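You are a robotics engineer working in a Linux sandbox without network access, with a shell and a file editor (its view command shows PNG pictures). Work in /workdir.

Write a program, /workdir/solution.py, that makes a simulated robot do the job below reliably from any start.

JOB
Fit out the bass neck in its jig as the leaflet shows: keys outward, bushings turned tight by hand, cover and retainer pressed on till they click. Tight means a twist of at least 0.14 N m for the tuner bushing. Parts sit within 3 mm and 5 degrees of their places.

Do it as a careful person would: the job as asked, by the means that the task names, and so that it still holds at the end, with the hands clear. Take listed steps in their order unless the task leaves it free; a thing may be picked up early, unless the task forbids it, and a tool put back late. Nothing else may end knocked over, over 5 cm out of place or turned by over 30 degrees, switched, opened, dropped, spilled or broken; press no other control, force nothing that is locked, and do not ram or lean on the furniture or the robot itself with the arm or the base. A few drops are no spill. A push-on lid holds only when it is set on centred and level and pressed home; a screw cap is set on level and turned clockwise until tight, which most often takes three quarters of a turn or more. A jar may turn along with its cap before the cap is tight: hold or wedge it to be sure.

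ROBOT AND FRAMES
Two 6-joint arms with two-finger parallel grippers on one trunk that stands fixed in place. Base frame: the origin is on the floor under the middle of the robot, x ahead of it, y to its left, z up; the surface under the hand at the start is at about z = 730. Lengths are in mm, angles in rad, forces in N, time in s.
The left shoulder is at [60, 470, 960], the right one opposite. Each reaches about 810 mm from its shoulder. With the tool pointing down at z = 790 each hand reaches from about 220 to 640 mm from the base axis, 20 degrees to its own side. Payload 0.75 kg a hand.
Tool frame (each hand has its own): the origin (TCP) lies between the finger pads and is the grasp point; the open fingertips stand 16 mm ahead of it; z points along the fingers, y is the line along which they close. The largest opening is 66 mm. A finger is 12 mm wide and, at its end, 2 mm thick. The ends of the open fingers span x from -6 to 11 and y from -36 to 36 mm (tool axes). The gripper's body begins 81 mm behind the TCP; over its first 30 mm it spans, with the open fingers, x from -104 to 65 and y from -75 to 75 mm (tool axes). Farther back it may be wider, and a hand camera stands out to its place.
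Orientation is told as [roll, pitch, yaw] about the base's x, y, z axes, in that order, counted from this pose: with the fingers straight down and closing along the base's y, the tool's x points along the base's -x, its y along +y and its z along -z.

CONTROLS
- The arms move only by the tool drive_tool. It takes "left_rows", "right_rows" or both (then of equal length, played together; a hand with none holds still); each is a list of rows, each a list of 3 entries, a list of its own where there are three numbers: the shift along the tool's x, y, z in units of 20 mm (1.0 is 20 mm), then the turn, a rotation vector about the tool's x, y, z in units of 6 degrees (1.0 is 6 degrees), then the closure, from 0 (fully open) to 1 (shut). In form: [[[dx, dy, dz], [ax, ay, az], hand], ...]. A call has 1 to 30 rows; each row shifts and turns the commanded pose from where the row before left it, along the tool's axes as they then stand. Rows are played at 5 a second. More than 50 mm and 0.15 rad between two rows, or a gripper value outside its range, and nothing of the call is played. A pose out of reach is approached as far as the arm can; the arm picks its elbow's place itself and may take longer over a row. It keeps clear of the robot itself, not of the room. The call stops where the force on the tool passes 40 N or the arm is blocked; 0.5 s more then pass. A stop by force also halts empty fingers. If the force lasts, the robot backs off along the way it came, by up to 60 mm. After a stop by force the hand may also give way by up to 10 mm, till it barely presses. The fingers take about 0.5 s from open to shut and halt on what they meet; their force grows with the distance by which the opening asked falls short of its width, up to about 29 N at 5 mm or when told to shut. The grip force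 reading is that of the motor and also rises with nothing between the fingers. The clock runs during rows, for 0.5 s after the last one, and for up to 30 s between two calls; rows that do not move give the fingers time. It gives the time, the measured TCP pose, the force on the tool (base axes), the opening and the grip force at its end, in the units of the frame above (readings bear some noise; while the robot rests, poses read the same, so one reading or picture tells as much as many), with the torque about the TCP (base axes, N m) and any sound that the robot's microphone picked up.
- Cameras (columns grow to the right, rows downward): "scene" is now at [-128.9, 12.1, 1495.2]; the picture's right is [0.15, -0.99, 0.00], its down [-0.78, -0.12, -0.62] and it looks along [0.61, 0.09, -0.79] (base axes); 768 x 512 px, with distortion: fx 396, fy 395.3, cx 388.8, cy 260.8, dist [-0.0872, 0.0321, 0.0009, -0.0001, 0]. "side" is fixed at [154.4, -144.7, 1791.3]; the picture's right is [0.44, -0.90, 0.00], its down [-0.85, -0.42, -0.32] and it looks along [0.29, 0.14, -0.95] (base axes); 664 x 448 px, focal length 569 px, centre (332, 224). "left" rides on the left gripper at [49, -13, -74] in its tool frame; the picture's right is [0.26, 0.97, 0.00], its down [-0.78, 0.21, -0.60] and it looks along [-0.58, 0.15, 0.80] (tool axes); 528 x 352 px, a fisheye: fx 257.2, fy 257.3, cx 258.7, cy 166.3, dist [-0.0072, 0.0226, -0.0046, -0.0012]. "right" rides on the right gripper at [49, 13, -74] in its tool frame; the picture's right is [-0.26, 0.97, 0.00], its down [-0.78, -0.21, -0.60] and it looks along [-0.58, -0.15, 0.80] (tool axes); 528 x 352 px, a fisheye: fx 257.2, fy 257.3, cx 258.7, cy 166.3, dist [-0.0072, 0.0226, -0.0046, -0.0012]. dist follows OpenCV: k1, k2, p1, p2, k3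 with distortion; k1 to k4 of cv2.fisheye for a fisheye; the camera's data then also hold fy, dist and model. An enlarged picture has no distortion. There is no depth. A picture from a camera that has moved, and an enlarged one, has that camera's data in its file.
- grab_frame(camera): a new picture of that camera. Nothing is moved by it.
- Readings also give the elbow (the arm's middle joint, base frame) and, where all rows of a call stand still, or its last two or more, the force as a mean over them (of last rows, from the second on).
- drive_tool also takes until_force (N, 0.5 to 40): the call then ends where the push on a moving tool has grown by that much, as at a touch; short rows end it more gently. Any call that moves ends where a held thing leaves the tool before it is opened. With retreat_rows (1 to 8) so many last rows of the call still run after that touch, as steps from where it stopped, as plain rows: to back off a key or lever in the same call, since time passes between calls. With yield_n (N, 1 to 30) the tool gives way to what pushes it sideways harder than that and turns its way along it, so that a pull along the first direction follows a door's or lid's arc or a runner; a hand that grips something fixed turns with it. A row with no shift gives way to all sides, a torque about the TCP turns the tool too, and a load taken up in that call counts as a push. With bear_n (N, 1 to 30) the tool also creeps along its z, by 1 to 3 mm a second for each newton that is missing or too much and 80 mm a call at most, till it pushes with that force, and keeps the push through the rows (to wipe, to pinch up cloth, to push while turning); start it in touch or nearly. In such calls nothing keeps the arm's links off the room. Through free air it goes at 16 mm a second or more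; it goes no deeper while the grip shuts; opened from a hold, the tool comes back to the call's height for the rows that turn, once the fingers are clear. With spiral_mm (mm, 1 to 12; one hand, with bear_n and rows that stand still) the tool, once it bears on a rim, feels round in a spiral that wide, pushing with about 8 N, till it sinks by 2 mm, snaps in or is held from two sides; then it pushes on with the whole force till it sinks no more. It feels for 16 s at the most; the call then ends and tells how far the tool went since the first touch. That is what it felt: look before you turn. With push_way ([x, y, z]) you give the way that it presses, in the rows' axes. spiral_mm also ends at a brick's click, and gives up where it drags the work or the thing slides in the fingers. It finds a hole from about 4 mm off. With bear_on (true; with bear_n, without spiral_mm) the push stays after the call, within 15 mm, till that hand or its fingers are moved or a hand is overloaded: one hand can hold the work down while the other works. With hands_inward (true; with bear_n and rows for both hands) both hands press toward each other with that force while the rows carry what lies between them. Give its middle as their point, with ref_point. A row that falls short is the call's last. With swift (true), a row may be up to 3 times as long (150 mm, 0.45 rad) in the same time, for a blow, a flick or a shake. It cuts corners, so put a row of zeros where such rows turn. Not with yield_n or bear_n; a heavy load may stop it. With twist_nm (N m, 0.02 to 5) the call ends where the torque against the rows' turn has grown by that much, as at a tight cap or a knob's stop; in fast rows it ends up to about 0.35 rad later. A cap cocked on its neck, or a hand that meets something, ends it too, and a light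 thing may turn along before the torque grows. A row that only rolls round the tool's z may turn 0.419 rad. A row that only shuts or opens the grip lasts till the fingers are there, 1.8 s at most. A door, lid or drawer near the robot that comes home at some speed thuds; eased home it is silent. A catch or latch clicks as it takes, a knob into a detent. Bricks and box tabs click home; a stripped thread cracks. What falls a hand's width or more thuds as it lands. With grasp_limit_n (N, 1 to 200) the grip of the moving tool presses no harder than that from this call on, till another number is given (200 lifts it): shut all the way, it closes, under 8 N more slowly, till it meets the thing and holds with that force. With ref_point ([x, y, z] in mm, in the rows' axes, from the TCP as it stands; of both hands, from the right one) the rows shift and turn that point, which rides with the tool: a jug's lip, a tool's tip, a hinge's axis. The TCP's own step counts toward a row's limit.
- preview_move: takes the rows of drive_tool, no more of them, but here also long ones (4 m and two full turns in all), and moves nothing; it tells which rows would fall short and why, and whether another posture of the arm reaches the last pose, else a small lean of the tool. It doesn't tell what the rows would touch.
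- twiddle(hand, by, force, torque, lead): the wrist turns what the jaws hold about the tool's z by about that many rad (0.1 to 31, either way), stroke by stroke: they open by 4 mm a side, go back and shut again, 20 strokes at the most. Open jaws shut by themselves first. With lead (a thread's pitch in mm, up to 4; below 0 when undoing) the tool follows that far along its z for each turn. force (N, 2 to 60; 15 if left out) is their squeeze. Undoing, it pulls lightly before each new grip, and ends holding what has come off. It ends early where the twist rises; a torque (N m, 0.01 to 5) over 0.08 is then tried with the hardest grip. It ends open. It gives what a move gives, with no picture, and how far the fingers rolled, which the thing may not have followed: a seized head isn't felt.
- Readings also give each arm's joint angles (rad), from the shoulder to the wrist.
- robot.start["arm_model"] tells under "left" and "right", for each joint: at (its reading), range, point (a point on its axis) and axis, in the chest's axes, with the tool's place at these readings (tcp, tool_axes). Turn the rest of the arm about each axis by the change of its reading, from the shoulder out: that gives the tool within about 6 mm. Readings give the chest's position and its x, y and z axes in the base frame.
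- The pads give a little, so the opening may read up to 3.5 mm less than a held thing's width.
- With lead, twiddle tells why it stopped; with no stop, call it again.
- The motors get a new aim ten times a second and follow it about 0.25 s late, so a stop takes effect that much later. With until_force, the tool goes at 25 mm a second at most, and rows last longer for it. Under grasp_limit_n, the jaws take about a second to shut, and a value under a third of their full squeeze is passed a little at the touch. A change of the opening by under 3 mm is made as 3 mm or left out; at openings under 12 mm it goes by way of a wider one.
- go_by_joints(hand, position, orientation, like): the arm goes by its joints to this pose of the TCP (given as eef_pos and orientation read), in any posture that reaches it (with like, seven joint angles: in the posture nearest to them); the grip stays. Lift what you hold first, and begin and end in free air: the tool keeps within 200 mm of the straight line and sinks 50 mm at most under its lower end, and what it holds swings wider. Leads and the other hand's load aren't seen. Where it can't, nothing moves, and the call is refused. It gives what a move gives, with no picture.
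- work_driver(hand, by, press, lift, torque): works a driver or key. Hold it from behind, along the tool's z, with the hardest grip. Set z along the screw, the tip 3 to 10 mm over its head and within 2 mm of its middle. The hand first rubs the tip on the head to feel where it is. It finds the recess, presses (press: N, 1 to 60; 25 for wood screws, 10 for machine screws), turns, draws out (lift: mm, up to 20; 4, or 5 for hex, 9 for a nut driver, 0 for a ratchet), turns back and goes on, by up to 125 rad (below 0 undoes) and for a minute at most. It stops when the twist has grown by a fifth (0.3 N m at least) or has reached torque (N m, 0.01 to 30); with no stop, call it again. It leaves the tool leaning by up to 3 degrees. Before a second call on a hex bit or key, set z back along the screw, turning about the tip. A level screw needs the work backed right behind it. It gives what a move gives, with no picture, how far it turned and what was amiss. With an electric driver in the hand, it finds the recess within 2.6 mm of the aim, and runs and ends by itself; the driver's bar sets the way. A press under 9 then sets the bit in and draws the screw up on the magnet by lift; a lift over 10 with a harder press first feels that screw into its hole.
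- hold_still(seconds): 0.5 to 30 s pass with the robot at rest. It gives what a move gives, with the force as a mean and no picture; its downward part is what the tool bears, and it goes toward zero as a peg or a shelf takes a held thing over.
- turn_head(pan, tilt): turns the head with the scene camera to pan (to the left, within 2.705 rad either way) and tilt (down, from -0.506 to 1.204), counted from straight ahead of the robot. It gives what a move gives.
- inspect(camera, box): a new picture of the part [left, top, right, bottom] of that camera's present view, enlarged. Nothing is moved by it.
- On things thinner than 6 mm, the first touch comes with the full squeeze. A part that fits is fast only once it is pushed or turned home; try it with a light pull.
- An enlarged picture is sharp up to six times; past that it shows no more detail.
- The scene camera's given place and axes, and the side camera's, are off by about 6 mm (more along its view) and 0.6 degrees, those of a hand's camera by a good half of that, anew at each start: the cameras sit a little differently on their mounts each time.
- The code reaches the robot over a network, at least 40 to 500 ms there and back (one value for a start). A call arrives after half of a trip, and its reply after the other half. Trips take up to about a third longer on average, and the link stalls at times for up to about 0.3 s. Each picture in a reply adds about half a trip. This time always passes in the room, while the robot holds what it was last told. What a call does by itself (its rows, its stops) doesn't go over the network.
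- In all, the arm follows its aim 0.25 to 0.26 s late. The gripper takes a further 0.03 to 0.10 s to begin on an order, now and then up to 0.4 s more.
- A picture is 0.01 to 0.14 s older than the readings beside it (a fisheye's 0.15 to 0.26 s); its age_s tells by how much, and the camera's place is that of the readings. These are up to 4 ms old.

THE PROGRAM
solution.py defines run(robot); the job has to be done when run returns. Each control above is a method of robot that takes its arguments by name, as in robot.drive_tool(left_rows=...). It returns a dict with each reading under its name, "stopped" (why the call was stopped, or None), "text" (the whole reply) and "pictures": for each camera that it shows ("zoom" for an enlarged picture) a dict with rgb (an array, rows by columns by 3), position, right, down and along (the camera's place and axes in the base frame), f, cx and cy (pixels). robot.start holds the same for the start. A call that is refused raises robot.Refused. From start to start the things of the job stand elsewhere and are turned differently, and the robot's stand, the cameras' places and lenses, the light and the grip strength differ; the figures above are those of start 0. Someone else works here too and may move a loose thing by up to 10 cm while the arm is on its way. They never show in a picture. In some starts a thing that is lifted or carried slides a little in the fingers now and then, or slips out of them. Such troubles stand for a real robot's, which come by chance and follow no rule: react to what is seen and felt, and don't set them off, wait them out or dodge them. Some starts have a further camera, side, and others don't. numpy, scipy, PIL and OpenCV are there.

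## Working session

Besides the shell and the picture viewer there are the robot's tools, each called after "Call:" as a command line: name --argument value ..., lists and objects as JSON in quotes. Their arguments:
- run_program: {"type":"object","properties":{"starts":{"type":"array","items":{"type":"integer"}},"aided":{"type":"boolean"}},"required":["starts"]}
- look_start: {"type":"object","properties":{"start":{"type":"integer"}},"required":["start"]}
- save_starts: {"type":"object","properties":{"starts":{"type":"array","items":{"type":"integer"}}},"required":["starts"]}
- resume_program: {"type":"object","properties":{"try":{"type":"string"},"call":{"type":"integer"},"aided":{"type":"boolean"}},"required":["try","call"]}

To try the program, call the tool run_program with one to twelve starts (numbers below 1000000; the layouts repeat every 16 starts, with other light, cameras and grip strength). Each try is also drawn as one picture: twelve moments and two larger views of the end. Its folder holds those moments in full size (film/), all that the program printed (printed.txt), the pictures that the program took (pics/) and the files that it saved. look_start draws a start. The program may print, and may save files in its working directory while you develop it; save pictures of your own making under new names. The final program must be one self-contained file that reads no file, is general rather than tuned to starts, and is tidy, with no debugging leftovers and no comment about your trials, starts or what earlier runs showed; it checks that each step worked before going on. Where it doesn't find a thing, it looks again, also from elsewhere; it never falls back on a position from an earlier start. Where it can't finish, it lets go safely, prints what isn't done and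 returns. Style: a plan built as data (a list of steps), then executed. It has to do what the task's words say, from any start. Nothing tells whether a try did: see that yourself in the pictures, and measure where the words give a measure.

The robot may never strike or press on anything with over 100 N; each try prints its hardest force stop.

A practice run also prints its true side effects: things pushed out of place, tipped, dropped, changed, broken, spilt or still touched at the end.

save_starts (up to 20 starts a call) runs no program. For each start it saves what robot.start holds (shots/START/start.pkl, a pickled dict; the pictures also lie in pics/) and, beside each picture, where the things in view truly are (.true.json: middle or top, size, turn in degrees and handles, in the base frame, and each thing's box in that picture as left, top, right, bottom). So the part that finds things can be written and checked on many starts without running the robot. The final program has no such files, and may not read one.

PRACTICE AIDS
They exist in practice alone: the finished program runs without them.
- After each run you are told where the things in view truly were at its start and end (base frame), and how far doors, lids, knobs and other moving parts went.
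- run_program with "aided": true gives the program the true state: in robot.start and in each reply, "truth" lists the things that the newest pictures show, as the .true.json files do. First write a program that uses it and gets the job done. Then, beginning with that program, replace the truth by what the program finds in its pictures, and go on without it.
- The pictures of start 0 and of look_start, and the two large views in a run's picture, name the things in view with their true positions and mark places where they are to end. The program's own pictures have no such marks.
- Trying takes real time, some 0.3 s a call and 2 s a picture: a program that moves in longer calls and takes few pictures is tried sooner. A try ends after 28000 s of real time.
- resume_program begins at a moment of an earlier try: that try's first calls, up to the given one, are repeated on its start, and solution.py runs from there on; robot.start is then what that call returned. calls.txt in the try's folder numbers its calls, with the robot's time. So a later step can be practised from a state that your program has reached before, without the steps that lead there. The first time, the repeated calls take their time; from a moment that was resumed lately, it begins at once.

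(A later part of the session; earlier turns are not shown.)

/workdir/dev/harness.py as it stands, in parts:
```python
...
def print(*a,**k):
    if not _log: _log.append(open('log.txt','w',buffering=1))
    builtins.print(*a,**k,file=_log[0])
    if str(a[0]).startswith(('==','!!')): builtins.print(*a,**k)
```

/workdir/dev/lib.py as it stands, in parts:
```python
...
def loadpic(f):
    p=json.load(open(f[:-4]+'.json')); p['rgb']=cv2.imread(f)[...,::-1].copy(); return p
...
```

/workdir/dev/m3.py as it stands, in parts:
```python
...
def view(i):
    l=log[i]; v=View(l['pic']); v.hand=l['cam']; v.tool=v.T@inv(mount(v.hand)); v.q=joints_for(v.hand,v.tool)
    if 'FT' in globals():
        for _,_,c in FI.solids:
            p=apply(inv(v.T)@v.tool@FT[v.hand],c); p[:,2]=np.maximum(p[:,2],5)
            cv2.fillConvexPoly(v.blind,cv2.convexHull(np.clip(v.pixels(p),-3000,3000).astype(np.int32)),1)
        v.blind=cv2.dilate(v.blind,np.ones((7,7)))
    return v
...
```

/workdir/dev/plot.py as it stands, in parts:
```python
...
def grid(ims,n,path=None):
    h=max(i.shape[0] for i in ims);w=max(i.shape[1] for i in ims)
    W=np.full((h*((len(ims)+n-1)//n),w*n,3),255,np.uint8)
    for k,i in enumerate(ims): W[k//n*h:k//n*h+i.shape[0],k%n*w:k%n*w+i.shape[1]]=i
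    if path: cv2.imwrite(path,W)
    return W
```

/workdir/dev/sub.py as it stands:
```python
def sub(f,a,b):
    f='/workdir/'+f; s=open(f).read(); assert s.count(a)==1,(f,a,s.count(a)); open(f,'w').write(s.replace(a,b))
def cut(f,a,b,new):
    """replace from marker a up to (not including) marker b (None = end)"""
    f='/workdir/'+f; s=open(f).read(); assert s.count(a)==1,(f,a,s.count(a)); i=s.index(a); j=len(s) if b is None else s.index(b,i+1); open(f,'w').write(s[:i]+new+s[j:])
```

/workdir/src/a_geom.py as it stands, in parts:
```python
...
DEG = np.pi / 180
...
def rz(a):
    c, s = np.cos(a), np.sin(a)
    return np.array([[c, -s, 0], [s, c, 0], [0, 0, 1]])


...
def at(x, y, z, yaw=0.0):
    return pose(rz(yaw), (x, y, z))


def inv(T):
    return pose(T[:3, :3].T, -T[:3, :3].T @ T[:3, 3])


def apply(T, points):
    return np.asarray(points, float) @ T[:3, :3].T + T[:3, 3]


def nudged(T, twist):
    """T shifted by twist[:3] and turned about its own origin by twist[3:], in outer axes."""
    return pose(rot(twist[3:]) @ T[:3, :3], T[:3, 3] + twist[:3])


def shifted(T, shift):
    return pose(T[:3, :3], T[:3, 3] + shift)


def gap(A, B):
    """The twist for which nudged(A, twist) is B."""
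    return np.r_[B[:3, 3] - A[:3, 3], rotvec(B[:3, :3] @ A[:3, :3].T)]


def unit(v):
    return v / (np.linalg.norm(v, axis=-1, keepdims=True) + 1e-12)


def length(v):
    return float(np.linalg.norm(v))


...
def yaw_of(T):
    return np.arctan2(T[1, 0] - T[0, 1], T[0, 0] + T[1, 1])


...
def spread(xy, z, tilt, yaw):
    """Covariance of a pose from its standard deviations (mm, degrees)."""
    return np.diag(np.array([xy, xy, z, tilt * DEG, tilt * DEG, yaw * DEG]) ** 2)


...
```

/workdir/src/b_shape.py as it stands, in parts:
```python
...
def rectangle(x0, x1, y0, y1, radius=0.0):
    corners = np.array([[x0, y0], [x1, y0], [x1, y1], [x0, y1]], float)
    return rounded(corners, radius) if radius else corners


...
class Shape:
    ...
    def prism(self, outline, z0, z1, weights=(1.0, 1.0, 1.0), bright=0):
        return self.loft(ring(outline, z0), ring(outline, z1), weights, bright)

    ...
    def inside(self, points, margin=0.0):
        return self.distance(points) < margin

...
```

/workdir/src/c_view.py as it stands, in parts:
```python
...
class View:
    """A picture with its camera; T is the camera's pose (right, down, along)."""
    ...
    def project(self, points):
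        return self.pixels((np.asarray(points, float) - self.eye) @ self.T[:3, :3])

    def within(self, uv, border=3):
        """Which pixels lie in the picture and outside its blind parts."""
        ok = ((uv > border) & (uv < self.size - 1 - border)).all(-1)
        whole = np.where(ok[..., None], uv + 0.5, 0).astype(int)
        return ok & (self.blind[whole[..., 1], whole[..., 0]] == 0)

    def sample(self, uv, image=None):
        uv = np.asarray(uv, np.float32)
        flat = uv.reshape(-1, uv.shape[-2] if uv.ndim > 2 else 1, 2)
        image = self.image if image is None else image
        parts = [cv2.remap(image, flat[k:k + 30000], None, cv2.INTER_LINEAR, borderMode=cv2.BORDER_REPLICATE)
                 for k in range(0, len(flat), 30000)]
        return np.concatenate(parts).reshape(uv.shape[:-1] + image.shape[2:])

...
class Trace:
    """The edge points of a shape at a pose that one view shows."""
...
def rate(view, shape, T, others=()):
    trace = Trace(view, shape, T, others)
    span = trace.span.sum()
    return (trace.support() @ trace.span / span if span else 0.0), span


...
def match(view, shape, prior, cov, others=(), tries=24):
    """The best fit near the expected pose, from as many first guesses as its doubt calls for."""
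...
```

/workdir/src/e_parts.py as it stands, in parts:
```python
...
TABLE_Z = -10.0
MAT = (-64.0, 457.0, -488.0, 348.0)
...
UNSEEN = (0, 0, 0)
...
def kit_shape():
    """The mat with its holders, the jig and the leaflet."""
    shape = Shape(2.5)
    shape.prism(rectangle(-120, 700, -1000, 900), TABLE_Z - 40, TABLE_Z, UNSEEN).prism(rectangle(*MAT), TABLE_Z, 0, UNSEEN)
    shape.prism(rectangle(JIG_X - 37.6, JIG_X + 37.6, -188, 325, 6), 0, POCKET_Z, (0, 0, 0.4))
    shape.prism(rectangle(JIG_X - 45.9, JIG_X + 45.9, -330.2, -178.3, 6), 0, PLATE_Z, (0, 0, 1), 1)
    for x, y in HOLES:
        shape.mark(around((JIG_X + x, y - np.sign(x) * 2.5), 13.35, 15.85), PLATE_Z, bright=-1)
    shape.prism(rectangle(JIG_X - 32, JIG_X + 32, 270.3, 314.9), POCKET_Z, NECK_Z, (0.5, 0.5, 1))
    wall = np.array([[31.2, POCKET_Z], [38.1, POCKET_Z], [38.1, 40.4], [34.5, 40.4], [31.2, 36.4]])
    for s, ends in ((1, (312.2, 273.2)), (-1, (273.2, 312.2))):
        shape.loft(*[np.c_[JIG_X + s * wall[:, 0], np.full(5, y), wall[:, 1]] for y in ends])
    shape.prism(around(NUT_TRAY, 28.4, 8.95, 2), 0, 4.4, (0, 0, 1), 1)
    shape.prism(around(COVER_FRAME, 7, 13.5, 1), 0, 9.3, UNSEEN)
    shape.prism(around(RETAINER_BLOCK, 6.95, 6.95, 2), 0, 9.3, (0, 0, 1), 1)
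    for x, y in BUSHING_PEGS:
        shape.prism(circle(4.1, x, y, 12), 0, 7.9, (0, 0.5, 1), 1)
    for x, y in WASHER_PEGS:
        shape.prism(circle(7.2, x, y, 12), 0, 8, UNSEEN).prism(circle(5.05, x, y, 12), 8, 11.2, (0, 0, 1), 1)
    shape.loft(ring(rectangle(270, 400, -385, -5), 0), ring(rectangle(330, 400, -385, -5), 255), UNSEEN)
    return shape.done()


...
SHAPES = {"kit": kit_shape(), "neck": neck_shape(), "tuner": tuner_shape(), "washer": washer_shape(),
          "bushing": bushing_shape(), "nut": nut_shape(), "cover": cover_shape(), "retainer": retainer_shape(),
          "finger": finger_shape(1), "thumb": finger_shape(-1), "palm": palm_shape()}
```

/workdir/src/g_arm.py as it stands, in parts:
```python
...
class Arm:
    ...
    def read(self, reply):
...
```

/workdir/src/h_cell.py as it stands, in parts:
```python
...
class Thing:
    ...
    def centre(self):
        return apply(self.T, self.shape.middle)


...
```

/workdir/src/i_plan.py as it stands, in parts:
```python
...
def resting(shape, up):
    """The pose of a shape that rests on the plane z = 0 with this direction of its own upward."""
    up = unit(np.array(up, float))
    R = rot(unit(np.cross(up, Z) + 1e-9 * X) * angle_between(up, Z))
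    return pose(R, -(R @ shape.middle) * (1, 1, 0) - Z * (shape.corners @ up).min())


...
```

Call:
run_program --starts '[104,105,106,107,108,109,110,111]' --aided true

```text
start 104: the program ran to its end; ended at 16 s after 28 calls; force stops 0; side effects: none; picture: runs/038_start104/film.png
truly, at the start (base frame, mm): bass neck middle [344.0, 195.0, 753.0], turned -90.0 degrees; bass tuner middle [643.0, 551.0, 764.0], turned -123.0 degrees; tuner washer middle [416.0, 425.0, 749.0], turned -90.0 degrees; bass tuner middle [590.0, 428.0, 766.0], turned -90.0 degrees; tuner washer middle [416.0, 369.0, 749.0], turned -90.0 degrees; bass tuner middle [647.0, 375.0, 766.0], turned 88.0 degrees; tuner washer middle [416.0, 313.0, 749.0], turned -90.0 degrees; bass tuner middle [590.0, 304.0, 766.0], turned -90.0 degrees; tuner washer middle [416.0, 257.0, 749.0], turned -90.0 degrees; bass tuner middle [677.0, 234.0, 766.0], turned -80.0 degrees; tuner washer middle [416.0, 201.0, 749.0], turned -90.0 degrees; bone nut middle [354.0, -303.0, 734.0], turned 92.0 degrees; tuner bushing middle [404.0, -165.0, 748.0], turned -136.0 degrees; tuner bushing middle [418.0, -330.0, 738.0], turned 15.0 degrees; tuner bushing middle [478.0, -189.0, 748.0], turned 51.0 degrees; tuner bushing middle [514.0, -265.0, 748.0], turned 175.0 degrees
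truly, at the end (base frame, mm): bass neck middle [344.0, 195.0, 753.0], turned -90.0 degrees; bass tuner middle [643.0, 551.0, 764.0], turned -123.0 degrees; tuner washer middle [416.0, 425.0, 749.0], turned -90.0 degrees; bass tuner middle [590.0, 428.0, 766.0], turned -90.0 degrees; tuner washer middle [416.0, 369.0, 749.0], turned -90.0 degrees; bass tuner middle [647.0, 375.0, 766.0], turned 88.0 degrees; tuner washer middle [416.0, 313.0, 749.0], turned -90.0 degrees; bass tuner middle [590.0, 304.0, 766.0], turned -90.0 degrees; tuner washer middle [416.0, 257.0, 749.0], turned -90.0 degrees; bass tuner middle [677.0, 234.0, 766.0], turned -80.0 degrees; tuner washer middle [416.0, 201.0, 749.0], turned -90.0 degrees; bone nut middle [354.0, -303.0, 734.0], turned 92.0 degrees; tuner bushing middle [404.0, -165.0, 748.0], turned -136.0 degrees; tuner bushing middle [418.0, -330.0, 738.0], turned 15.0 degrees; tuner bushing middle [478.0, -189.0, 748.0], turned 51.0 degrees; tuner bushing middle [514.0, -265.0, 748.0], turned 175.0 degrees

start 105: the program ran to its end; ended at 9 s after 28 calls; force stops 0; side effects: none; picture: runs/038_start105/film.png
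truly, at the start (base frame, mm): bass neck middle [345.0, -5.0, 753.0], turned -90.0 degrees; bass tuner middle [600.0, 232.0, 766.0], turned -49.0 degrees; tuner washer middle [417.0, 225.0, 749.0], turned -90.0 degrees; bass tuner middle [619.0, 370.0, 759.0], turned 54.0 degrees; tuner washer middle [417.0, 169.0, 749.0], turned -90.0 degrees; bass tuner middle [588.0, 29.0, 766.0], turned -78.0 degrees; tuner washer middle [417.0, 113.0, 749.0], turned -90.0 degrees; bass tuner middle [662.0, 133.0, 766.0], turned 111.0 degrees; tuner washer middle [417.0, 57.0, 749.0], turned -90.0 degrees; bass tuner middle [681.0, 50.0, 766.0], turned -108.0 degrees; tuner washer middle [417.0, 1.0, 749.0], turned -90.0 degrees; bone nut middle [271.0, -372.0, 734.0], turned 1.0 degrees; tuner bushing middle [417.0, -377.0, 748.0], turned -96.0 degrees; tuner bushing middle [461.0, -446.0, 748.0], turned -81.0 degrees; tuner bushing middle [519.0, -399.0, 748.0], turned 166.0 degrees; tuner bushing middle [541.0, -453.0, 748.0], turned -90.0 degrees
truly, at the end (base frame, mm): bass neck middle [345.0, -5.0, 753.0], turned -90.0 degrees; bass tuner middle [600.0, 232.0, 766.0], turned -49.0 degrees; tuner washer middle [417.0, 225.0, 749.0], turned -90.0 degrees; bass tuner middle [619.0, 370.0, 759.0], turned 54.0 degrees; tuner washer middle [417.0, 169.0, 749.0], turned -90.0 degrees; bass tuner middle [588.0, 29.0, 766.0], turned -78.0 degrees; tuner washer middle [417.0, 113.0, 749.0], turned -90.0 degrees; bass tuner middle [662.0, 133.0, 766.0], turned 111.0 degrees; tuner washer middle [417.0, 57.0, 749.0], turned -90.0 degrees; bass tuner middle [681.0, 50.0, 766.0], turned -108.0 degrees; tuner washer middle [417.0, 1.0, 749.0], turned -90.0 degrees; bone nut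 middle [271.0, -372.0, 734.0], turned 1.0 degrees; tuner bushing middle [417.0, -377.0, 748.0], turned -96.0 degrees; tuner bushing middle [461.0, -446.0, 748.0], turned -81.0 degrees; tuner bushing middle [519.0, -399.0, 748.0], turned 166.0 degrees; tuner bushing middle [541.0, -453.0, 748.0], turned -90.0 degrees

start 106: the program ran to its end; ended at 11 s after 28 calls; force stops 0; side effects: none; picture: runs/038_start106/film.png
truly, at the start (base frame, mm): bass neck middle [294.0, 95.0, 753.0], turned -90.0 degrees; bass tuner middle [546.0, 362.0, 766.0], turned 173.0 degrees; tuner washer middle [366.0, 325.0, 749.0], turned -90.0 degrees; bass tuner middle [622.0, 368.0, 766.0], turned 3.0 degrees; tuner washer middle [366.0, 269.0, 749.0], turned -90.0 degrees; bass tuner middle [540.0, 266.0, 766.0], turned -90.0 degrees; tuner washer middle [366.0, 213.0, 749.0], turned -90.0 degrees; bass tuner middle [540.0, 204.0, 766.0], turned -90.0 degrees; tuner washer middle [366.0, 157.0, 749.0], turned -90.0 degrees; bass tuner middle [626.0, 178.0, 766.0], turned 173.0 degrees; tuner washer middle [366.0, 101.0, 749.0], turned -90.0 degrees; bone nut middle [366.0, -164.0, 744.0], turned 14.0 degrees; tuner bushing middle [385.0, -323.0, 748.0], turned -72.0 degrees; tuner bushing middle [415.0, -405.0, 738.0], turned 21.0 degrees; tuner bushing middle [445.0, -332.0, 748.0], turned -158.0 degrees; tuner bushing middle [485.0, -402.0, 738.0], turned -1.0 degrees
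truly, at the end (base frame, mm): bass neck middle [294.0, 95.0, 753.0], turned -90.0 degrees; bass tuner middle [546.0, 362.0, 766.0], turned 173.0 degrees; tuner washer middle [366.0, 325.0, 749.0], turned -90.0 degrees; bass tuner middle [622.0, 368.0, 766.0], turned 3.0 degrees; tuner washer middle [366.0, 269.0, 749.0], turned -90.0 degrees; bass tuner middle [540.0, 266.0, 766.0], turned -90.0 degrees; tuner washer middle [366.0, 213.0, 749.0], turned -90.0 degrees; bass tuner middle [540.0, 204.0, 766.0], turned -90.0 degrees; tuner washer middle [366.0, 157.0, 749.0], turned -90.0 degrees; bass tuner middle [626.0, 178.0, 766.0], turned 173.0 degrees; tuner washer middle [366.0, 101.0, 749.0], turned -90.0 degrees; bone nut middle [366.0, -164.0, 744.0], turned 14.0 degrees; tuner bushing middle [385.0, -323.0, 748.0], turned -72.0 degrees; tuner bushing middle [415.0, -405.0, 738.0], turned 21.0 degrees; tuner bushing middle [445.0, -332.0, 748.0], turned -158.0 degrees; tuner bushing middle [485.0, -402.0, 738.0], turned -1.0 degrees

start 107: the program ran to its end; ended at 13 s after 28 calls; force stops 0; side effects: none; picture: runs/038_start107/film.png
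truly, at the start (base frame, mm): bass neck middle [294.0, 145.0, 753.0], turned -90.0 degrees; bass tuner middle [557.0, 470.0, 766.0], turned -3.0 degrees; tuner washer middle [366.0, 375.0, 749.0], turned -90.0 degrees; bass tuner middle [540.0, 378.0, 766.0], turned -90.0 degrees; tuner washer middle [366.0, 319.0, 749.0], turned -90.0 degrees; bass tuner middle [635.0, 376.0, 766.0], turned -38.0 degrees; tuner washer middle [366.0, 263.0, 749.0], turned -90.0 degrees; bass tuner middle [540.0, 254.0, 766.0], turned -90.0 degrees; tuner washer middle [366.0, 207.0, 749.0], turned -90.0 degrees; bass tuner middle [628.0, 269.0, 766.0], turned -66.0 degrees; tuner washer middle [366.0, 151.0, 749.0], turned -90.0 degrees; bone nut middle [236.0, -287.0, 744.0], turned -123.0 degrees; tuner bushing middle [335.0, -232.0, 748.0], turned 17.0 degrees; tuner bushing middle [403.0, -303.0, 748.0], turned -90.0 degrees; tuner bushing middle [447.0, -247.0, 748.0], turned -90.0 degrees; tuner bushing middle [500.0, -297.0, 748.0], turned -36.0 degrees
truly, at the end (base frame, mm): bass neck middle [294.0, 145.0, 753.0], turned -90.0 degrees; bass tuner middle [557.0, 470.0, 766.0], turned -3.0 degrees; tuner washer middle [366.0, 375.0, 749.0], turned -90.0 degrees; bass tuner middle [540.0, 378.0, 766.0], turned -90.0 degrees; tuner washer middle [366.0, 319.0, 749.0], turned -90.0 degrees; bass tuner middle [635.0, 376.0, 766.0], turned -38.0 degrees; tuner washer middle [366.0, 263.0, 749.0], turned -90.0 degrees; bass tuner middle [540.0, 254.0, 766.0], turned -90.0 degrees; tuner washer middle [366.0, 207.0, 749.0], turned -90.0 degrees; bass tuner middle [628.0, 269.0, 766.0], turned -66.0 degrees; tuner washer middle [366.0, 151.0, 749.0], turned -90.0 degrees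; bone nut middle [236.0, -287.0, 744.0], turned -123.0 degrees; tuner bushing middle [335.0, -232.0, 748.0], turned 17.0 degrees; tuner bushing middle [403.0, -303.0, 748.0], turned -90.0 degrees; tuner bushing middle [447.0, -247.0, 748.0], turned -90.0 degrees; tuner bushing middle [500.0, -297.0, 748.0], turned -36.0 degrees

start 108: the program ran to its end; ended at 20 s after 28 calls; force stops 0; side effects: none; picture: runs/038_start108/film.png
truly, at the start (base frame, mm): bass neck middle [444.0, 46.0, 753.0], turned -90.0 degrees; bass tuner middle [739.0, 384.0, 766.0], turned -2.0 degrees; tuner washer middle [516.0, 275.0, 749.0], turned -90.0 degrees; bass tuner middle [778.0, 258.0, 766.0], turned -18.0 degrees; tuner washer middle [516.0, 219.0, 749.0], turned -90.0 degrees; bass tuner middle [688.0, 261.0, 766.0], turned 157.0 degrees; tuner washer middle [516.0, 163.0, 749.0], turned -90.0 degrees; bass tuner middle [690.0, 154.0, 766.0], turned -90.0 degrees; tuner washer middle [516.0, 107.0, 749.0], turned -90.0 degrees; bass tuner middle [690.0, 92.0, 766.0], turned -90.0 degrees; tuner washer middle [516.0, 51.0, 749.0], turned -90.0 degrees; bone nut middle [421.0, -376.0, 744.0], turned 90.0 degrees; tuner bushing middle [475.0, -333.0, 748.0], turned 141.0 degrees; tuner bushing middle [581.0, -410.0, 748.0], turned -86.0 degrees; tuner bushing middle [597.0, -347.0, 748.0], turned -90.0 degrees; tuner bushing middle [641.0, -403.0, 748.0], turned -90.0 degrees
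truly, at the end (base frame, mm): bass neck middle [444.0, 46.0, 753.0], turned -90.0 degrees; bass tuner middle [739.0, 384.0, 766.0], turned -2.0 degrees; tuner washer middle [516.0, 275.0, 749.0], turned -90.0 degrees; bass tuner middle [778.0, 258.0, 766.0], turned -18.0 degrees; tuner washer middle [516.0, 219.0, 749.0], turned -90.0 degrees; bass tuner middle [688.0, 261.0, 766.0], turned 157.0 degrees; tuner washer middle [516.0, 163.0, 749.0], turned -90.0 degrees; bass tuner middle [690.0, 154.0, 766.0], turned -90.0 degrees; tuner washer middle [516.0, 107.0, 749.0], turned -90.0 degrees; bass tuner middle [690.0, 92.0, 766.0], turned -90.0 degrees; tuner washer middle [516.0, 51.0, 749.0], turned -90.0 degrees; bone nut middle [421.0, -376.0, 744.0], turned 90.0 degrees; tuner bushing middle [475.0, -333.0, 748.0], turned 141.0 degrees; tuner bushing middle [581.0, -410.0, 748.0], turned -86.0 degrees; tuner bushing middle [597.0, -347.0, 748.0], turned -90.0 degrees; tuner bushing middle [641.0, -403.0, 748.0], turned -90.0 degrees

start 109: the program ran to its end; ended at 17 s after 28 calls; force stops 0; side effects: none; picture: runs/038_start109/film.png
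truly, at the start (base frame, mm): bass neck middle [344.0, 145.0, 753.0], turned -90.0 degrees; bass tuner middle [690.0, 411.0, 766.0], turned -48.0 degrees; tuner washer middle [416.0, 375.0, 749.0], turned -90.0 degrees; bass tuner middle [590.0, 378.0, 766.0], turned -90.0 degrees; tuner washer middle [416.0, 319.0, 749.0], turned -90.0 degrees; bass tuner middle [651.0, 521.0, 759.0], turned 17.0 degrees; tuner washer middle [416.0, 263.0, 749.0], turned -90.0 degrees; bass tuner middle [644.0, 296.0, 766.0], turned -157.0 degrees; tuner washer middle [416.0, 207.0, 749.0], turned -90.0 degrees; bass tuner middle [605.0, 205.0, 766.0], turned -13.0 degrees; tuner washer middle [416.0, 151.0, 749.0], turned -90.0 degrees; bone nut middle [288.0, -266.0, 744.0], turned -7.0 degrees; tuner bushing middle [430.0, -229.0, 748.0], turned 116.0 degrees; tuner bushing middle [453.0, -303.0, 748.0], turned -90.0 degrees; tuner bushing middle [502.0, -228.0, 748.0], turned -10.0 degrees; tuner bushing middle [517.0, -286.0, 748.0], turned -118.0 degrees
truly, at the end (base frame, mm): bass neck middle [344.0, 145.0, 753.0], turned -90.0 degrees; bass tuner middle [690.0, 411.0, 766.0], turned -48.0 degrees; tuner washer middle [416.0, 375.0, 749.0], turned -90.0 degrees; bass tuner middle [590.0, 378.0, 766.0], turned -90.0 degrees; tuner washer middle [416.0, 319.0, 749.0], turned -90.0 degrees; bass tuner middle [651.0, 521.0, 759.0], turned 17.0 degrees; tuner washer middle [416.0, 263.0, 749.0], turned -90.0 degrees; bass tuner middle [644.0, 296.0, 766.0], turned -157.0 degrees; tuner washer middle [416.0, 207.0, 749.0], turned -90.0 degrees; bass tuner middle [605.0, 205.0, 766.0], turned -13.0 degrees; tuner washer middle [416.0, 151.0, 749.0], turned -90.0 degrees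; bone nut middle [288.0, -266.0, 744.0], turned -7.0 degrees; tuner bushing middle [430.0, -229.0, 748.0], turned 116.0 degrees; tuner bushing middle [453.0, -303.0, 748.0], turned -90.0 degrees; tuner bushing middle [502.0, -228.0, 748.0], turned -10.0 degrees; tuner bushing middle [517.0, -286.0, 748.0], turned -118.0 degrees

start 110: the program ran to its end; ended at 25 s after 28 calls; force stops 0; side effects: none; picture: runs/038_start110/film.png
truly, at the start (base frame, mm): bass neck middle [344.0, 195.0, 753.0], turned -90.0 degrees; bass tuner middle [590.0, 490.0, 766.0], turned -90.0 degrees; tuner washer middle [416.0, 425.0, 749.0], turned -90.0 degrees; bass tuner middle [590.0, 428.0, 766.0], turned -90.0 degrees; tuner washer middle [416.0, 369.0, 749.0], turned -90.0 degrees; bass tuner middle [679.0, 437.0, 766.0], turned -130.0 degrees; tuner washer middle [416.0, 313.0, 749.0], turned -90.0 degrees; bass tuner middle [675.0, 343.0, 766.0], turned -57.0 degrees; tuner washer middle [416.0, 257.0, 749.0], turned -90.0 degrees; bass tuner middle [590.0, 242.0, 766.0], turned -90.0 degrees; tuner washer middle [416.0, 201.0, 749.0], turned -90.0 degrees; bone nut middle [271.0, -191.0, 734.0], turned 169.0 degrees; tuner bushing middle [388.0, -209.0, 748.0], turned -43.0 degrees; tuner bushing middle [446.0, -291.0, 748.0], turned -173.0 degrees; tuner bushing middle [497.0, -197.0, 748.0], turned -90.0 degrees; tuner bushing middle [543.0, -304.0, 738.0], turned -105.0 degrees
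truly, at the end (base frame, mm): bass neck middle [344.0, 195.0, 753.0], turned -90.0 degrees; bass tuner middle [590.0, 490.0, 766.0], turned -90.0 degrees; tuner washer middle [416.0, 425.0, 749.0], turned -90.0 degrees; bass tuner middle [590.0, 428.0, 766.0], turned -90.0 degrees; tuner washer middle [416.0, 369.0, 749.0], turned -90.0 degrees; bass tuner middle [679.0, 437.0, 766.0], turned -130.0 degrees; tuner washer middle [416.0, 313.0, 749.0], turned -90.0 degrees; bass tuner middle [675.0, 343.0, 766.0], turned -57.0 degrees; tuner washer middle [416.0, 257.0, 749.0], turned -90.0 degrees; bass tuner middle [590.0, 242.0, 766.0], turned -90.0 degrees; tuner washer middle [416.0, 201.0, 749.0], turned -90.0 degrees; bone nut middle [271.0, -191.0, 734.0], turned 169.0 degrees; tuner bushing middle [388.0, -209.0, 748.0], turned -43.0 degrees; tuner bushing middle [446.0, -291.0, 748.0], turned -173.0 degrees; tuner bushing middle [497.0, -197.0, 748.0], turned -90.0 degrees; tuner bushing middle [543.0, -304.0, 738.0], turned -105.0 degrees

start 111: the program ran to its end; ended at 15 s after 28 calls; force stops 0; side effects: none; picture: runs/038_start111/film.png
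truly, at the start (base frame, mm): bass neck middle [294.0, 195.0, 753.0], turned -90.0 degrees; bass tuner middle [536.0, 504.0, 766.0], turned 36.0 degrees; tuner washer middle [366.0, 425.0, 749.0], turned -90.0 degrees; bass tuner middle [540.0, 428.0, 766.0], turned -90.0 degrees; tuner washer middle [366.0, 369.0, 749.0], turned -90.0 degrees; bass tuner middle [582.0, 314.0, 766.0], turned 87.0 degrees; tuner washer middle [366.0, 313.0, 749.0], turned -90.0 degrees; bass tuner middle [630.0, 463.0, 766.0], turned -113.0 degrees; tuner washer middle [366.0, 257.0, 749.0], turned -90.0 degrees; bass tuner middle [582.0, 241.0, 766.0], turned -26.0 degrees; tuner washer middle [366.0, 201.0, 749.0], turned -90.0 degrees; bone nut middle [245.0, -202.0, 744.0], turned 52.0 degrees; tuner bushing middle [378.0, -171.0, 748.0], turned -4.0 degrees; tuner bushing middle [408.0, -233.0, 748.0], turned -111.0 degrees; tuner bushing middle [447.0, -197.0, 748.0], turned -90.0 degrees; tuner bushing middle [462.0, -290.0, 748.0], turned 164.0 degrees
truly, at the end (base frame, mm): bass neck middle [294.0, 195.0, 753.0], turned -90.0 degrees; bass tuner middle [536.0, 504.0, 766.0], turned 36.0 degrees; tuner washer middle [366.0, 425.0, 749.0], turned -90.0 degrees; bass tuner middle [540.0, 428.0, 766.0], turned -90.0 degrees; tuner washer middle [366.0, 369.0, 749.0], turned -90.0 degrees; bass tuner middle [582.0, 314.0, 766.0], turned 87.0 degrees; tuner washer middle [366.0, 313.0, 749.0], turned -90.0 degrees; bass tuner middle [630.0, 463.0, 766.0], turned -113.0 degrees; tuner washer middle [366.0, 257.0, 749.0], turned -90.0 degrees; bass tuner middle [582.0, 241.0, 766.0], turned -26.0 degrees; tuner washer middle [366.0, 201.0, 749.0], turned -90.0 degrees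; bone nut middle [245.0, -202.0, 744.0], turned 52.0 degrees; tuner bushing middle [378.0, -171.0, 748.0], turned -4.0 degrees; tuner bushing middle [408.0, -233.0, 748.0], turned -111.0 degrees; tuner bushing middle [447.0, -197.0, 748.0], turned -90.0 degrees; tuner bushing middle [462.0, -290.0, 748.0], turned 164.0 degrees
```

```bash
cd /workdir
ls runs/037_start103/pics | tr '\n' ' '
cat > dev/tiles.py <<'E'
exec(open('/workdir/dev/lib.py').read())
def load_layout(L):
    d=glob.glob(f'/workdir/runs/03[78]_start{96+L}')[0]; n,truth=pickle.load(open(d+'/truth.pkl','rb'))
    fs=sorted(glob.glob(d+'/pics/*.png')); whole=View(loadpic([f for f in fs if 'scene' in f][-1]))
    return n,truth,whole,[View(loadpic(f)) for f in fs if 'zoom' in f]
E
cat > /tmp/w.py <<'E'
exec(open('/workdir/dev/tiles.py').read())
n,truth,whole,tiles=load_layout(7)
grid([whole.rgb[...,::-1]]+[tiles[k].rgb[...,::-1] for k in (0,6,7,16,22)],2,'/tmp/a.png')
E
python /tmp/w.py
```

```text
000_left.json 000_left.png 000_right.json 000_right.png 000_scene.json 000_scene.png 000_side.json 000_side.png 005_scene.json 005_scene.png 006_zoom.json 006_zoom.png 007_zoom.json 007_zoom.png 008_zoom.json 008_zoom.png 009_zoom.json 009_zoom.png 010_zoom.json 010_zoom.png 011_zoom.json 011_zoom.png 012_zoom.json 012_zoom.png 013_zoom.json 013_zoom.png 014_zoom.json 014_zoom.png 015_zoom.json 015_zoom.png 016_zoom.json 016_zoom.png 017_zoom.json 017_zoom.png 018_zoom.json 018_zoom.png 019_zoom.json 019_zoom.png 020_zoom.json 020_zoom.png 021_zoom.json 021_zoom.png 022_zoom.json 022_zoom.png 023_zoom.json 023_zoom.png 024_zoom.json 024_zoom.png 025_zoom.json 025_zoom.png 026_zoom.json 026_zoom.png 027_zoom.json 027_zoom.png 028_zoom.json 028_zoom.png 029_zoom.json 029_zoom.png 
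```

View /tmp/a.png

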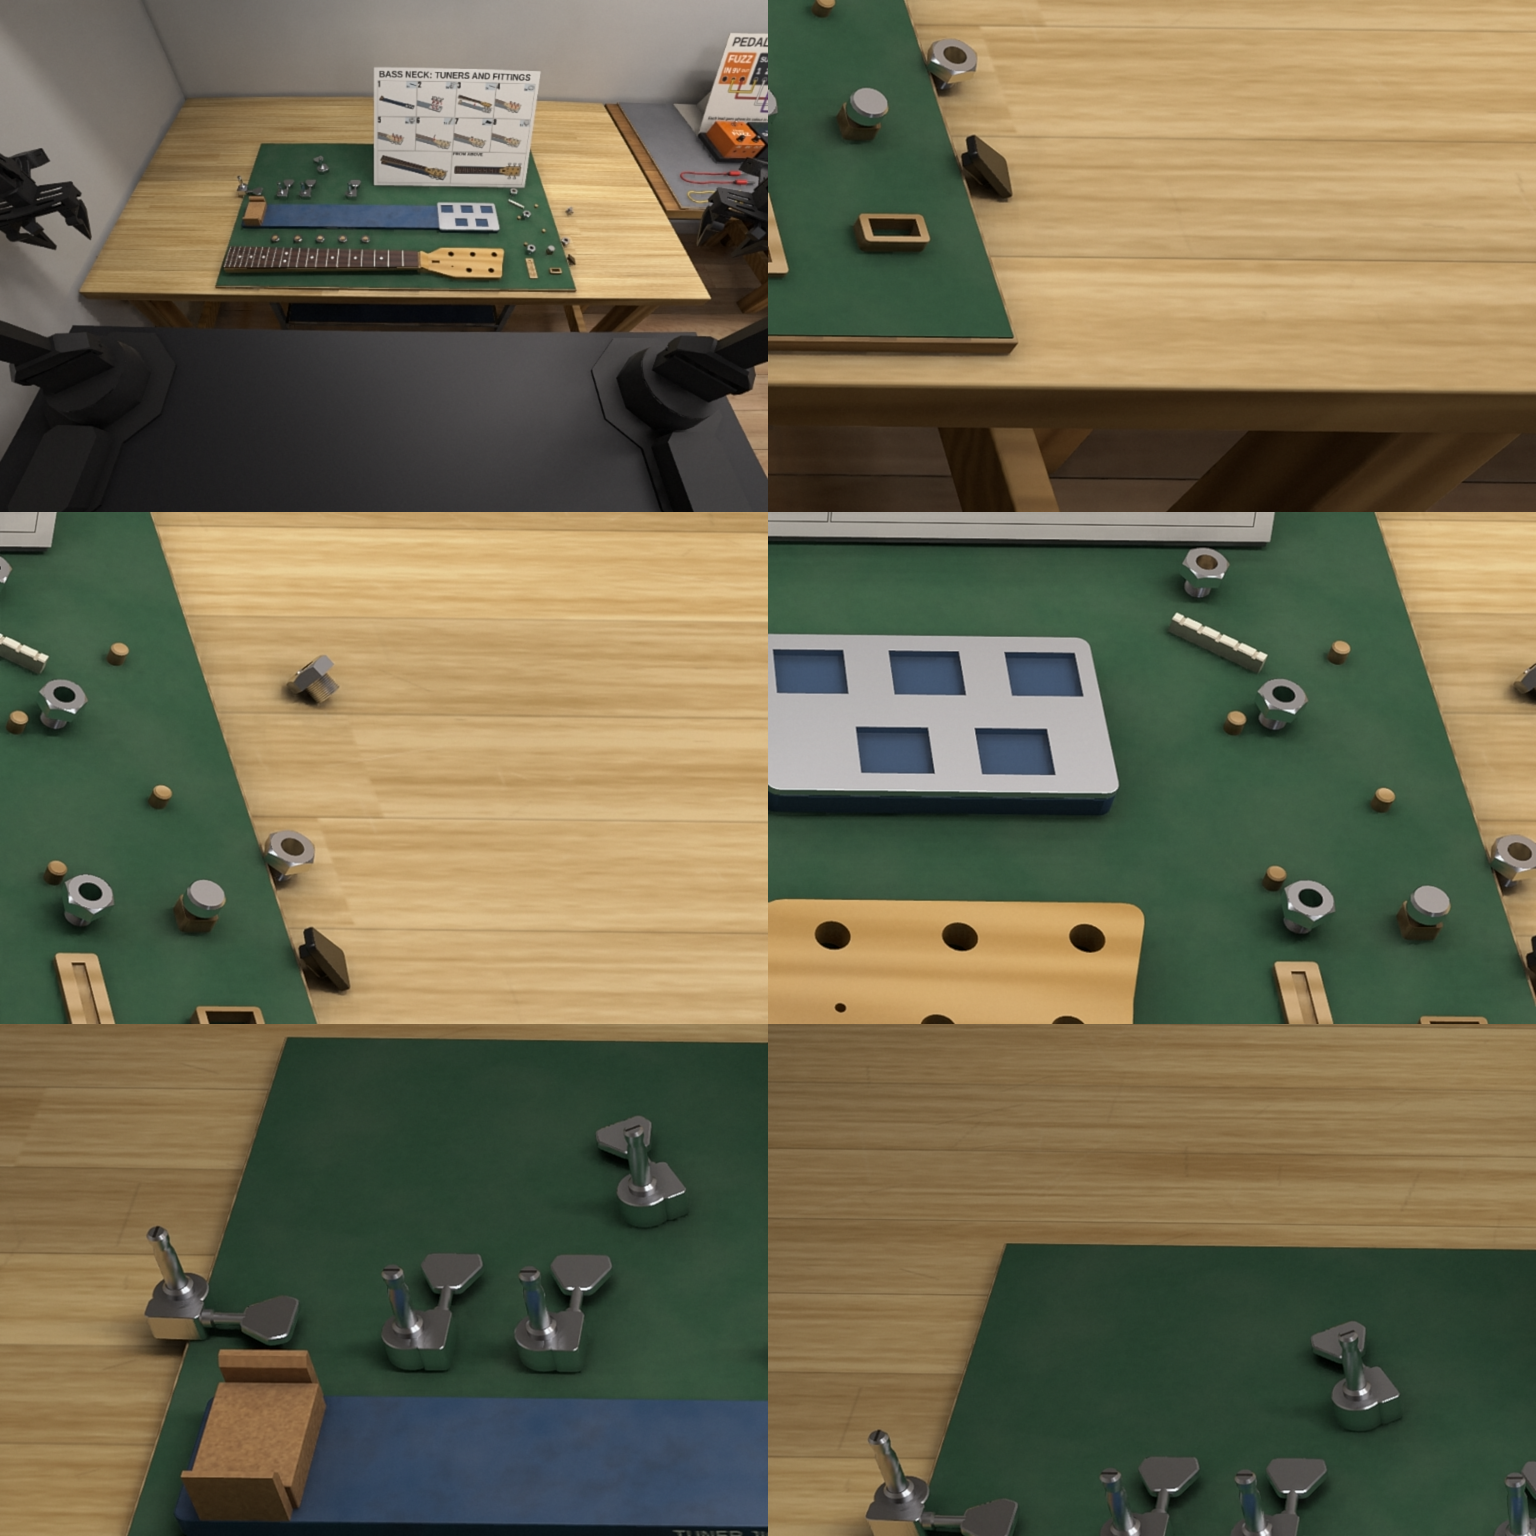

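```bash
cd /workdir; cat > /tmp/w.py <<'E'
exec(open('/workdir/dev/lib.py').read())
from scipy.spatial import ConvexHull
rng=np.random.default_rng(0)
for kind in ('tuner','bushing','nut','cover','retainer'):
    S=SHAPES[kind]; P=rng.uniform(S.corners.min(0),S.corners.max(0),(300000,3)); P=P[S.inside(P)]
    if kind=='bushing': P=P[np.hypot(P[:,0],P[:,1])>5]
    c=P.mean(0); V=np.vstack([s[2] for s in S.solids])-c; V=V[ConvexHull(V).vertices]
    H=ConvexHull(V); 
    # roll downhill on the support function
    U=unit(rng.normal(size=(3000,3)))
    for step in (.03,)*150+(.01,)*100+(.002,)*100:
        low=V[np.argmin(U@V.T,1)]; g=-low-U*(-low*U).sum(1,keepdims=True); U=unit(U-step*unit(g))
    if kind=='retainer': U=np.c_[np.hypot(U[:,0],U[:,1]),0*U[:,0],U[:,2]]
    if kind=='bushing': a=np.arctan2(U[:,1],U[:,0])%(np.pi/3); r=np.hypot(U[:,0],U[:,1]); U=np.c_[r*np.cos(a),r*np.sin(a),U[:,2]]
    groups=[]
    for u in U:
        for g in groups:
            if g[0]@u>.996: g.append(u); break
        else: groups.append([u])
    print(kind,'com',c)
    for g in sorted(groups,key=len)[::-1][:9]:
        u=unit(np.mean(g,0)); print('   ',u.round(3).tolist(),'%.0f%%'%(len(g)/30),'com height %.1f'%-(V@u).min())
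E
python /tmp/w.py
```

```text
tuner com [ 7.99 -4.6  11.34]
    [-0.0, -0.0, 1.0] 29% com height 11.3
    [0.11, 0.921, -0.373] 18% com height 15.6
    [-0.212, -0.951, -0.223] 15% com height 16.0
    [-0.2, -0.98, -0.0] 11% com height 15.8
    [0.144, 0.99, -0.001] 10% com height 15.8
    [0.975, 0.002, -0.224] 5% com height 21.1
    [1.0, 0.002, -0.0] 5% com height 20.8
    [-0.611, -0.0, -0.792] 5% com height 29.1
    [0.81, -0.542, -0.223] 1% com height 22.3
bushing com [ 0.01  0.03 12.49]
    [0.819, 0.473, 0.324] 32% com height 9.6
    [0.866, 0.5, 0.0] 30% com height 9.5
    [0.001, 0.0, -1.0] 29% com height 4.9
    [0.001, 0.0, 1.0] 5% com height 12.5
    [0.901, 0.0, 0.434] 2% com height 10.7
    [0.45, 0.78, 0.435] 1% com height 10.7
    [0.853, 0.493, -0.17] 1% com height 10.1
nut com [0.02 0.   4.5 ]
    [0.0, 1.0, 0.0] 26% com height 2.5
    [0.0, -1.0, -0.0] 25% com height 2.5
    [-0.0, 0.0, 1.0] 13% com height 4.5
    [0.0, 0.0, -1.0] 12% com height 4.5
    [-0.0, 0.532, 0.847] 1% com height 5.1
    [-0.0, -0.955, 0.297] 1% com height 3.7
    [0.0, 0.666, -0.746] 1% com height 5.0
    [0.0, 0.878, -0.478] 1% com height 4.4
    [-0.0, 0.92, 0.393] 1% com height 4.1
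cover com [-0.03  0.78  8.22]
    [-0.0, -0.0, -1.0] 35% com height 4.2
    [0.922, 0.142, 0.361] 13% com height 7.6
    [-0.921, 0.142, 0.362] 13% com height 7.6
    [0.0, 0.0, 1.0] 10% com height 8.2
    [0.8, -0.0, 0.6] 9% com height 7.7
    [-0.8, 0.0, 0.6] 8% com height 7.8
    [0.0, -0.814, 0.581] 7% com height 11.5
    [-0.0, 0.814, 0.581] 4% com height 12.7
    [-0.591, 0.095, -0.801] 0% com height 8.1
retainer com [-0.   -0.02 13.83]
    [1.0, 0.0, 0.0] 42% com height 7.9
    [0.869, 0.0, 0.494] 29% com height 8.5
    [0.001, 0.0, -1.0] 28% com height 4.8
    [0.001, 0.0, 1.0] 0% com height 13.8
```

```bash
cd /workdir; git init -q 2>/dev/null; mv src/j_hands.py src/k_hands.py; mv src/k_spanner.py src/l_spanner.py
cat > src/j_survey.py <<'E'
# ------------------------------------------------------------- finding things

RESTS = {
    "neck": [Z],
    "tuner": [Z, (0.11, 0.92, -0.37), (-0.21, -0.95, -0.22), (-0.2, -0.98, 0), (0.14, 0.99, 0), (0.99, 0, -0.11),
              (-0.61, 0, -0.79)],
    "washer": [Z],
    "bushing": [Z, -Z, (0.866, 0.5, 0), (0.82, 0.47, 0.32)],
    "nut": [Z, -Z, Y, -Y],
    "cover": [Z, -Z, (0.92, 0.14, 0.36), (-0.92, 0.14, 0.36), (0.8, 0, 0.6), (-0.8, 0, 0.6), (0, 0.81, 0.58), (0, -0.81, 0.58)],
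    "retainer": [Z, -Z, X, (0.87, 0, 0.49)],
}
FOLDS = {"kit": 1, "neck": 1, "tuner": 1, "washer": 24, "bushing": 6, "nut": 2, "cover": 1, "retainer": 24}


class Chart:
    """The edges of a view by their direction, laid out on a level grid round a point."""

    def __init__(self, view, centre, half, pixel, margin):
        self.view, self.centre, self.pixel = view, np.array(centre, float), pixel
        self.half, self.margin = (np.array(half) / pixel).astype(int), int(margin / pixel)
        dx, dy = (cv2.Sobel(view.image, -1, *order) / 8 for order in ((1, 0), (0, 1)))
        xx, yy, xy = (dx * dx).sum(2), (dy * dy).sum(2), (dx * dy).sum(2)
        contrast = ((xx + yy) / 2 + np.hypot((xx - yy) / 2, xy)) / (2.5 + 0.05 * view.image.mean(2)) ** 2
        strength, angle = contrast / (1 + contrast), np.arctan2(2 * xy, xx - yy)
        xs, ys = (np.arange(-n, n + 1) * pixel for n in self.half + self.margin)
        uv = view.project(self.centre + np.stack(np.meshgrid(xs, ys, 0.0, indexing="ij"), -1)[:, :, 0])
        slack = np.ones((1 + 2 * int(0.6 * pixel * view.f[0] / length(view.eye - self.centre) + 0.5),) * 2)
        maps = np.array([view.sample(uv, cv2.dilate(strength * np.maximum(np.cos(angle - k * np.pi / 4), 0) ** 2, slack))
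                         for k in range(8)])
        self.maps = (maps - 0.6 * maps.mean(0)) * view.within(uv)

    def scores(self, shape, T, others=()):
        """How well the edges fit a shape at T, for each shift on the grid."""
        trace, eye = Trace(self.view, shape, T, others, 90), self.view.eye
        rays = apply(T, trace.points) - eye
        cells = (eye + rays * (self.centre[2] - eye[2]) / rays[:, 2:] - self.centre)[:, :2] / self.pixel
        cells = np.clip(cells.round().astype(int) + self.margin, 0, 2 * self.margin)
        turns = (np.arctan2(trace.normals[:, 1], trace.normals[:, 0]) * 8 / np.pi).round().astype(int) % 8
        total = np.zeros(2 * self.half + 1, np.float32)
        for (i, j), k, weight in zip(cells, turns, trace.span / trace.span.sum()):
            total = cv2.scaleAdd(self.maps[k, i:i + len(total), j:j + total.shape[1]], weight, total)
        return total

    def best(self, shape, poses, count, least, others=()):
        """The best places for a shape in one of these poses, each with its score."""
        scores = np.array([self.scores(shape, T, others) for T in poses])
        top = scores.max(0)
        peaks = np.argwhere((top >= cv2.dilate(top, np.ones((13, 13)))) & (top > least))
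        return [(top[i, j], shifted(poses[scores[:, i, j].argmax()], np.r_[((i, j) - self.half) * self.pixel, 0]))
                for i, j in sorted(peaks, key=lambda peak: -top[tuple(peak)])[:count]]


def turnings(kind, up, x, y, z):
    """Poses of a shape that rests at a point, turned all round in steps that suit its size."""
    shape = SHAPES[kind]
    period = 2 * np.pi / (FOLDS[kind] if abs(up[2]) == 1 else 1)
    count = int(np.ceil(period / np.clip(4 / shape.radius, 3 * DEG, 20 * DEG)))
    return [at(x, y, z, period * k / count) @ resting(shape, up) for k in range(count)]
E
cat > /tmp/k.py <<'E'
exec(open('/workdir/dev/tiles.py').read())
def find_kit(whole,tiles):
    S=SHAPES['kit']; t0=time.time()
    c=np.array([500,0,745.]); ch=Chart(whole,c,(350,450),4.0,750)
    R=ch.best(S,[at(*(c[:2]-(rz(a)@S.middle*0+rz(a)@[150,-70,0])[:2]),740,a) for a in np.arange(-180,180,2)*DEG],3,0)
    print([round(float(s),2) for s,_ in R],R[0][1][:3,3],round(yaw_of(R[0][1])/DEG),'%.1fs'%(time.time()-t0),end=' ')
    T=R[0][1]; cov=spread(8,8,.8,1.5)
    for v in [whole]+tiles+tiles:
        f=match(v,S,T,cov+spread(.2,.2,.02,.02))
        if f.score>.5 and f.span>150:
            new=np.linalg.inv(np.linalg.inv(cov)+f.information); T=nudged(T,new@(f.information+np.linalg.inv(3*cov))@gap(T,f.T)); cov=new
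    return T
if __name__=='__main__':
  K={}
  for L in range(16):
    n,truth,whole,tiles=load_layout(L); T=K[L]=find_kit(whole,tiles); print(L,gap(at(*n,740),T)*[1,1,1,57,57,57], np.round([rate(v,SHAPES['kit'],T)[0] for v in (whole,tiles[7],tiles[10])],2))
  pickle.dump(K,open('/workdir/dev/K.pkl','wb'))
E
python - <<'E'
exec(open('/workdir/dev/sub.py').read())
sub('src/e_parts.py',".prism(rectangle(*MAT), TABLE_Z, 0, UNSEEN)","\n    shape.prism(rectangle(*MAT), TABLE_Z, 0, (0, 0, 0.3))")
E
time python /tmp/k.py
```

```text
[0.7, 0.42, 0.42] [402.  90. 740.] 0 1.7s 0 [ 3.31 -4.44  4.84 -0.19 -0.1  -0.64] [0.81 0.93 0.8 ]
[0.62, 0.44, 0.38] [282.  -6. 740.] 0 1.6s 1 [ -3.09   2.82 -10.83   0.     0.54   0.34] [0.74 0.89 0.81]
[0.7, 0.44, 0.42] [310. -10. 740.] 0 1.6s 2 [12.86 -2.23  3.3   0.18 -0.72 -0.31] [0.72 0.84 0.81]
[0.71, 0.44, 0.41] [302. 150. 740.] 0 1.6s 3 [ 6.29  3.71  2.01 -0.27 -0.33  0.08] [0.77 0.92 0.78]
[0.7, 0.44, 0.44] [450. 102. 740.] 0 1.6s 4 [3.82 6.53 0.54 0.1  0.11 0.14] [0.77 0.85 0.81]
[0.72, 0.42, 0.42] [350.  46. 740.] 0 1.6s 5 [ 3.93  3.64  4.32  0.27  0.03 -0.18] [0.78 0.9  0.84]
[0.61, 0.41, 0.39] [334. 142. 740.] 0 1.6s 6 [-2.77 -3.21 -9.31  0.2   0.88 -0.41] [0.79 0.89 0.79]
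[0.69, 0.43, 0.41] [398.  50. 740.] 0 1.6s 7 [ 3.13  6.49 -1.41  0.47 -0.   -0.43] [0.76 0.87 0.79]
[0.6, 0.42, 0.4] [350. 194. 740.] 0 1.7s 8 [-7.11 -1.52 15.6  -0.29 -0.27 -0.06] [0.75 0.88 0.77]
[0.7, 0.44, 0.44] [358.   2. 740.] 0 1.6s 9 [ 9.74  6.46  3.03  0.05 -0.17  0.11] [0.74 0.63 0.74]
[0.71, 0.44, 0.39] [298.  90. 740.] 0 1.6s 10 [ 0.33 -6.01  2.53  0.02  0.32 -0.23] [0.75 0.91 0.81]
[0.7, 0.44, 0.39] [294. 138. 740.] 0 1.6s 11 [ 0.71 -6.71 -2.46 -0.51 -0.09 -0.26] [0.77 0.9  0.81]
[0.7, 0.45, 0.44] [438.  50. 740.] 0 1.6s 12 [-10.64   3.21   1.21   0.18   0.14   0.05] [0.72 0.86 0.82]
[0.7, 0.44, 0.43] [346. 150. 740.] 0 1.6s 13 [-0.26  4.33  1.72 -0.24 -0.15  0.22] [0.76 0.9  0.79]
[0.7, 0.44, 0.41] [362. 210. 740.] 0 1.6s 14 [16.48 11.03 -1.35  0.81 -0.42  0.05] [0.78 0.81 0.8 ]
[0.71, 0.44, 0.39] [286. 202. 740.] 0 1.6s 15 [-6.8   5.01 -3.89  0.09  0.15  0.12] [0.79 0.92 0.8 ]
real	0m59.510s
user	0m59.282s
sys	0m0.480s
```

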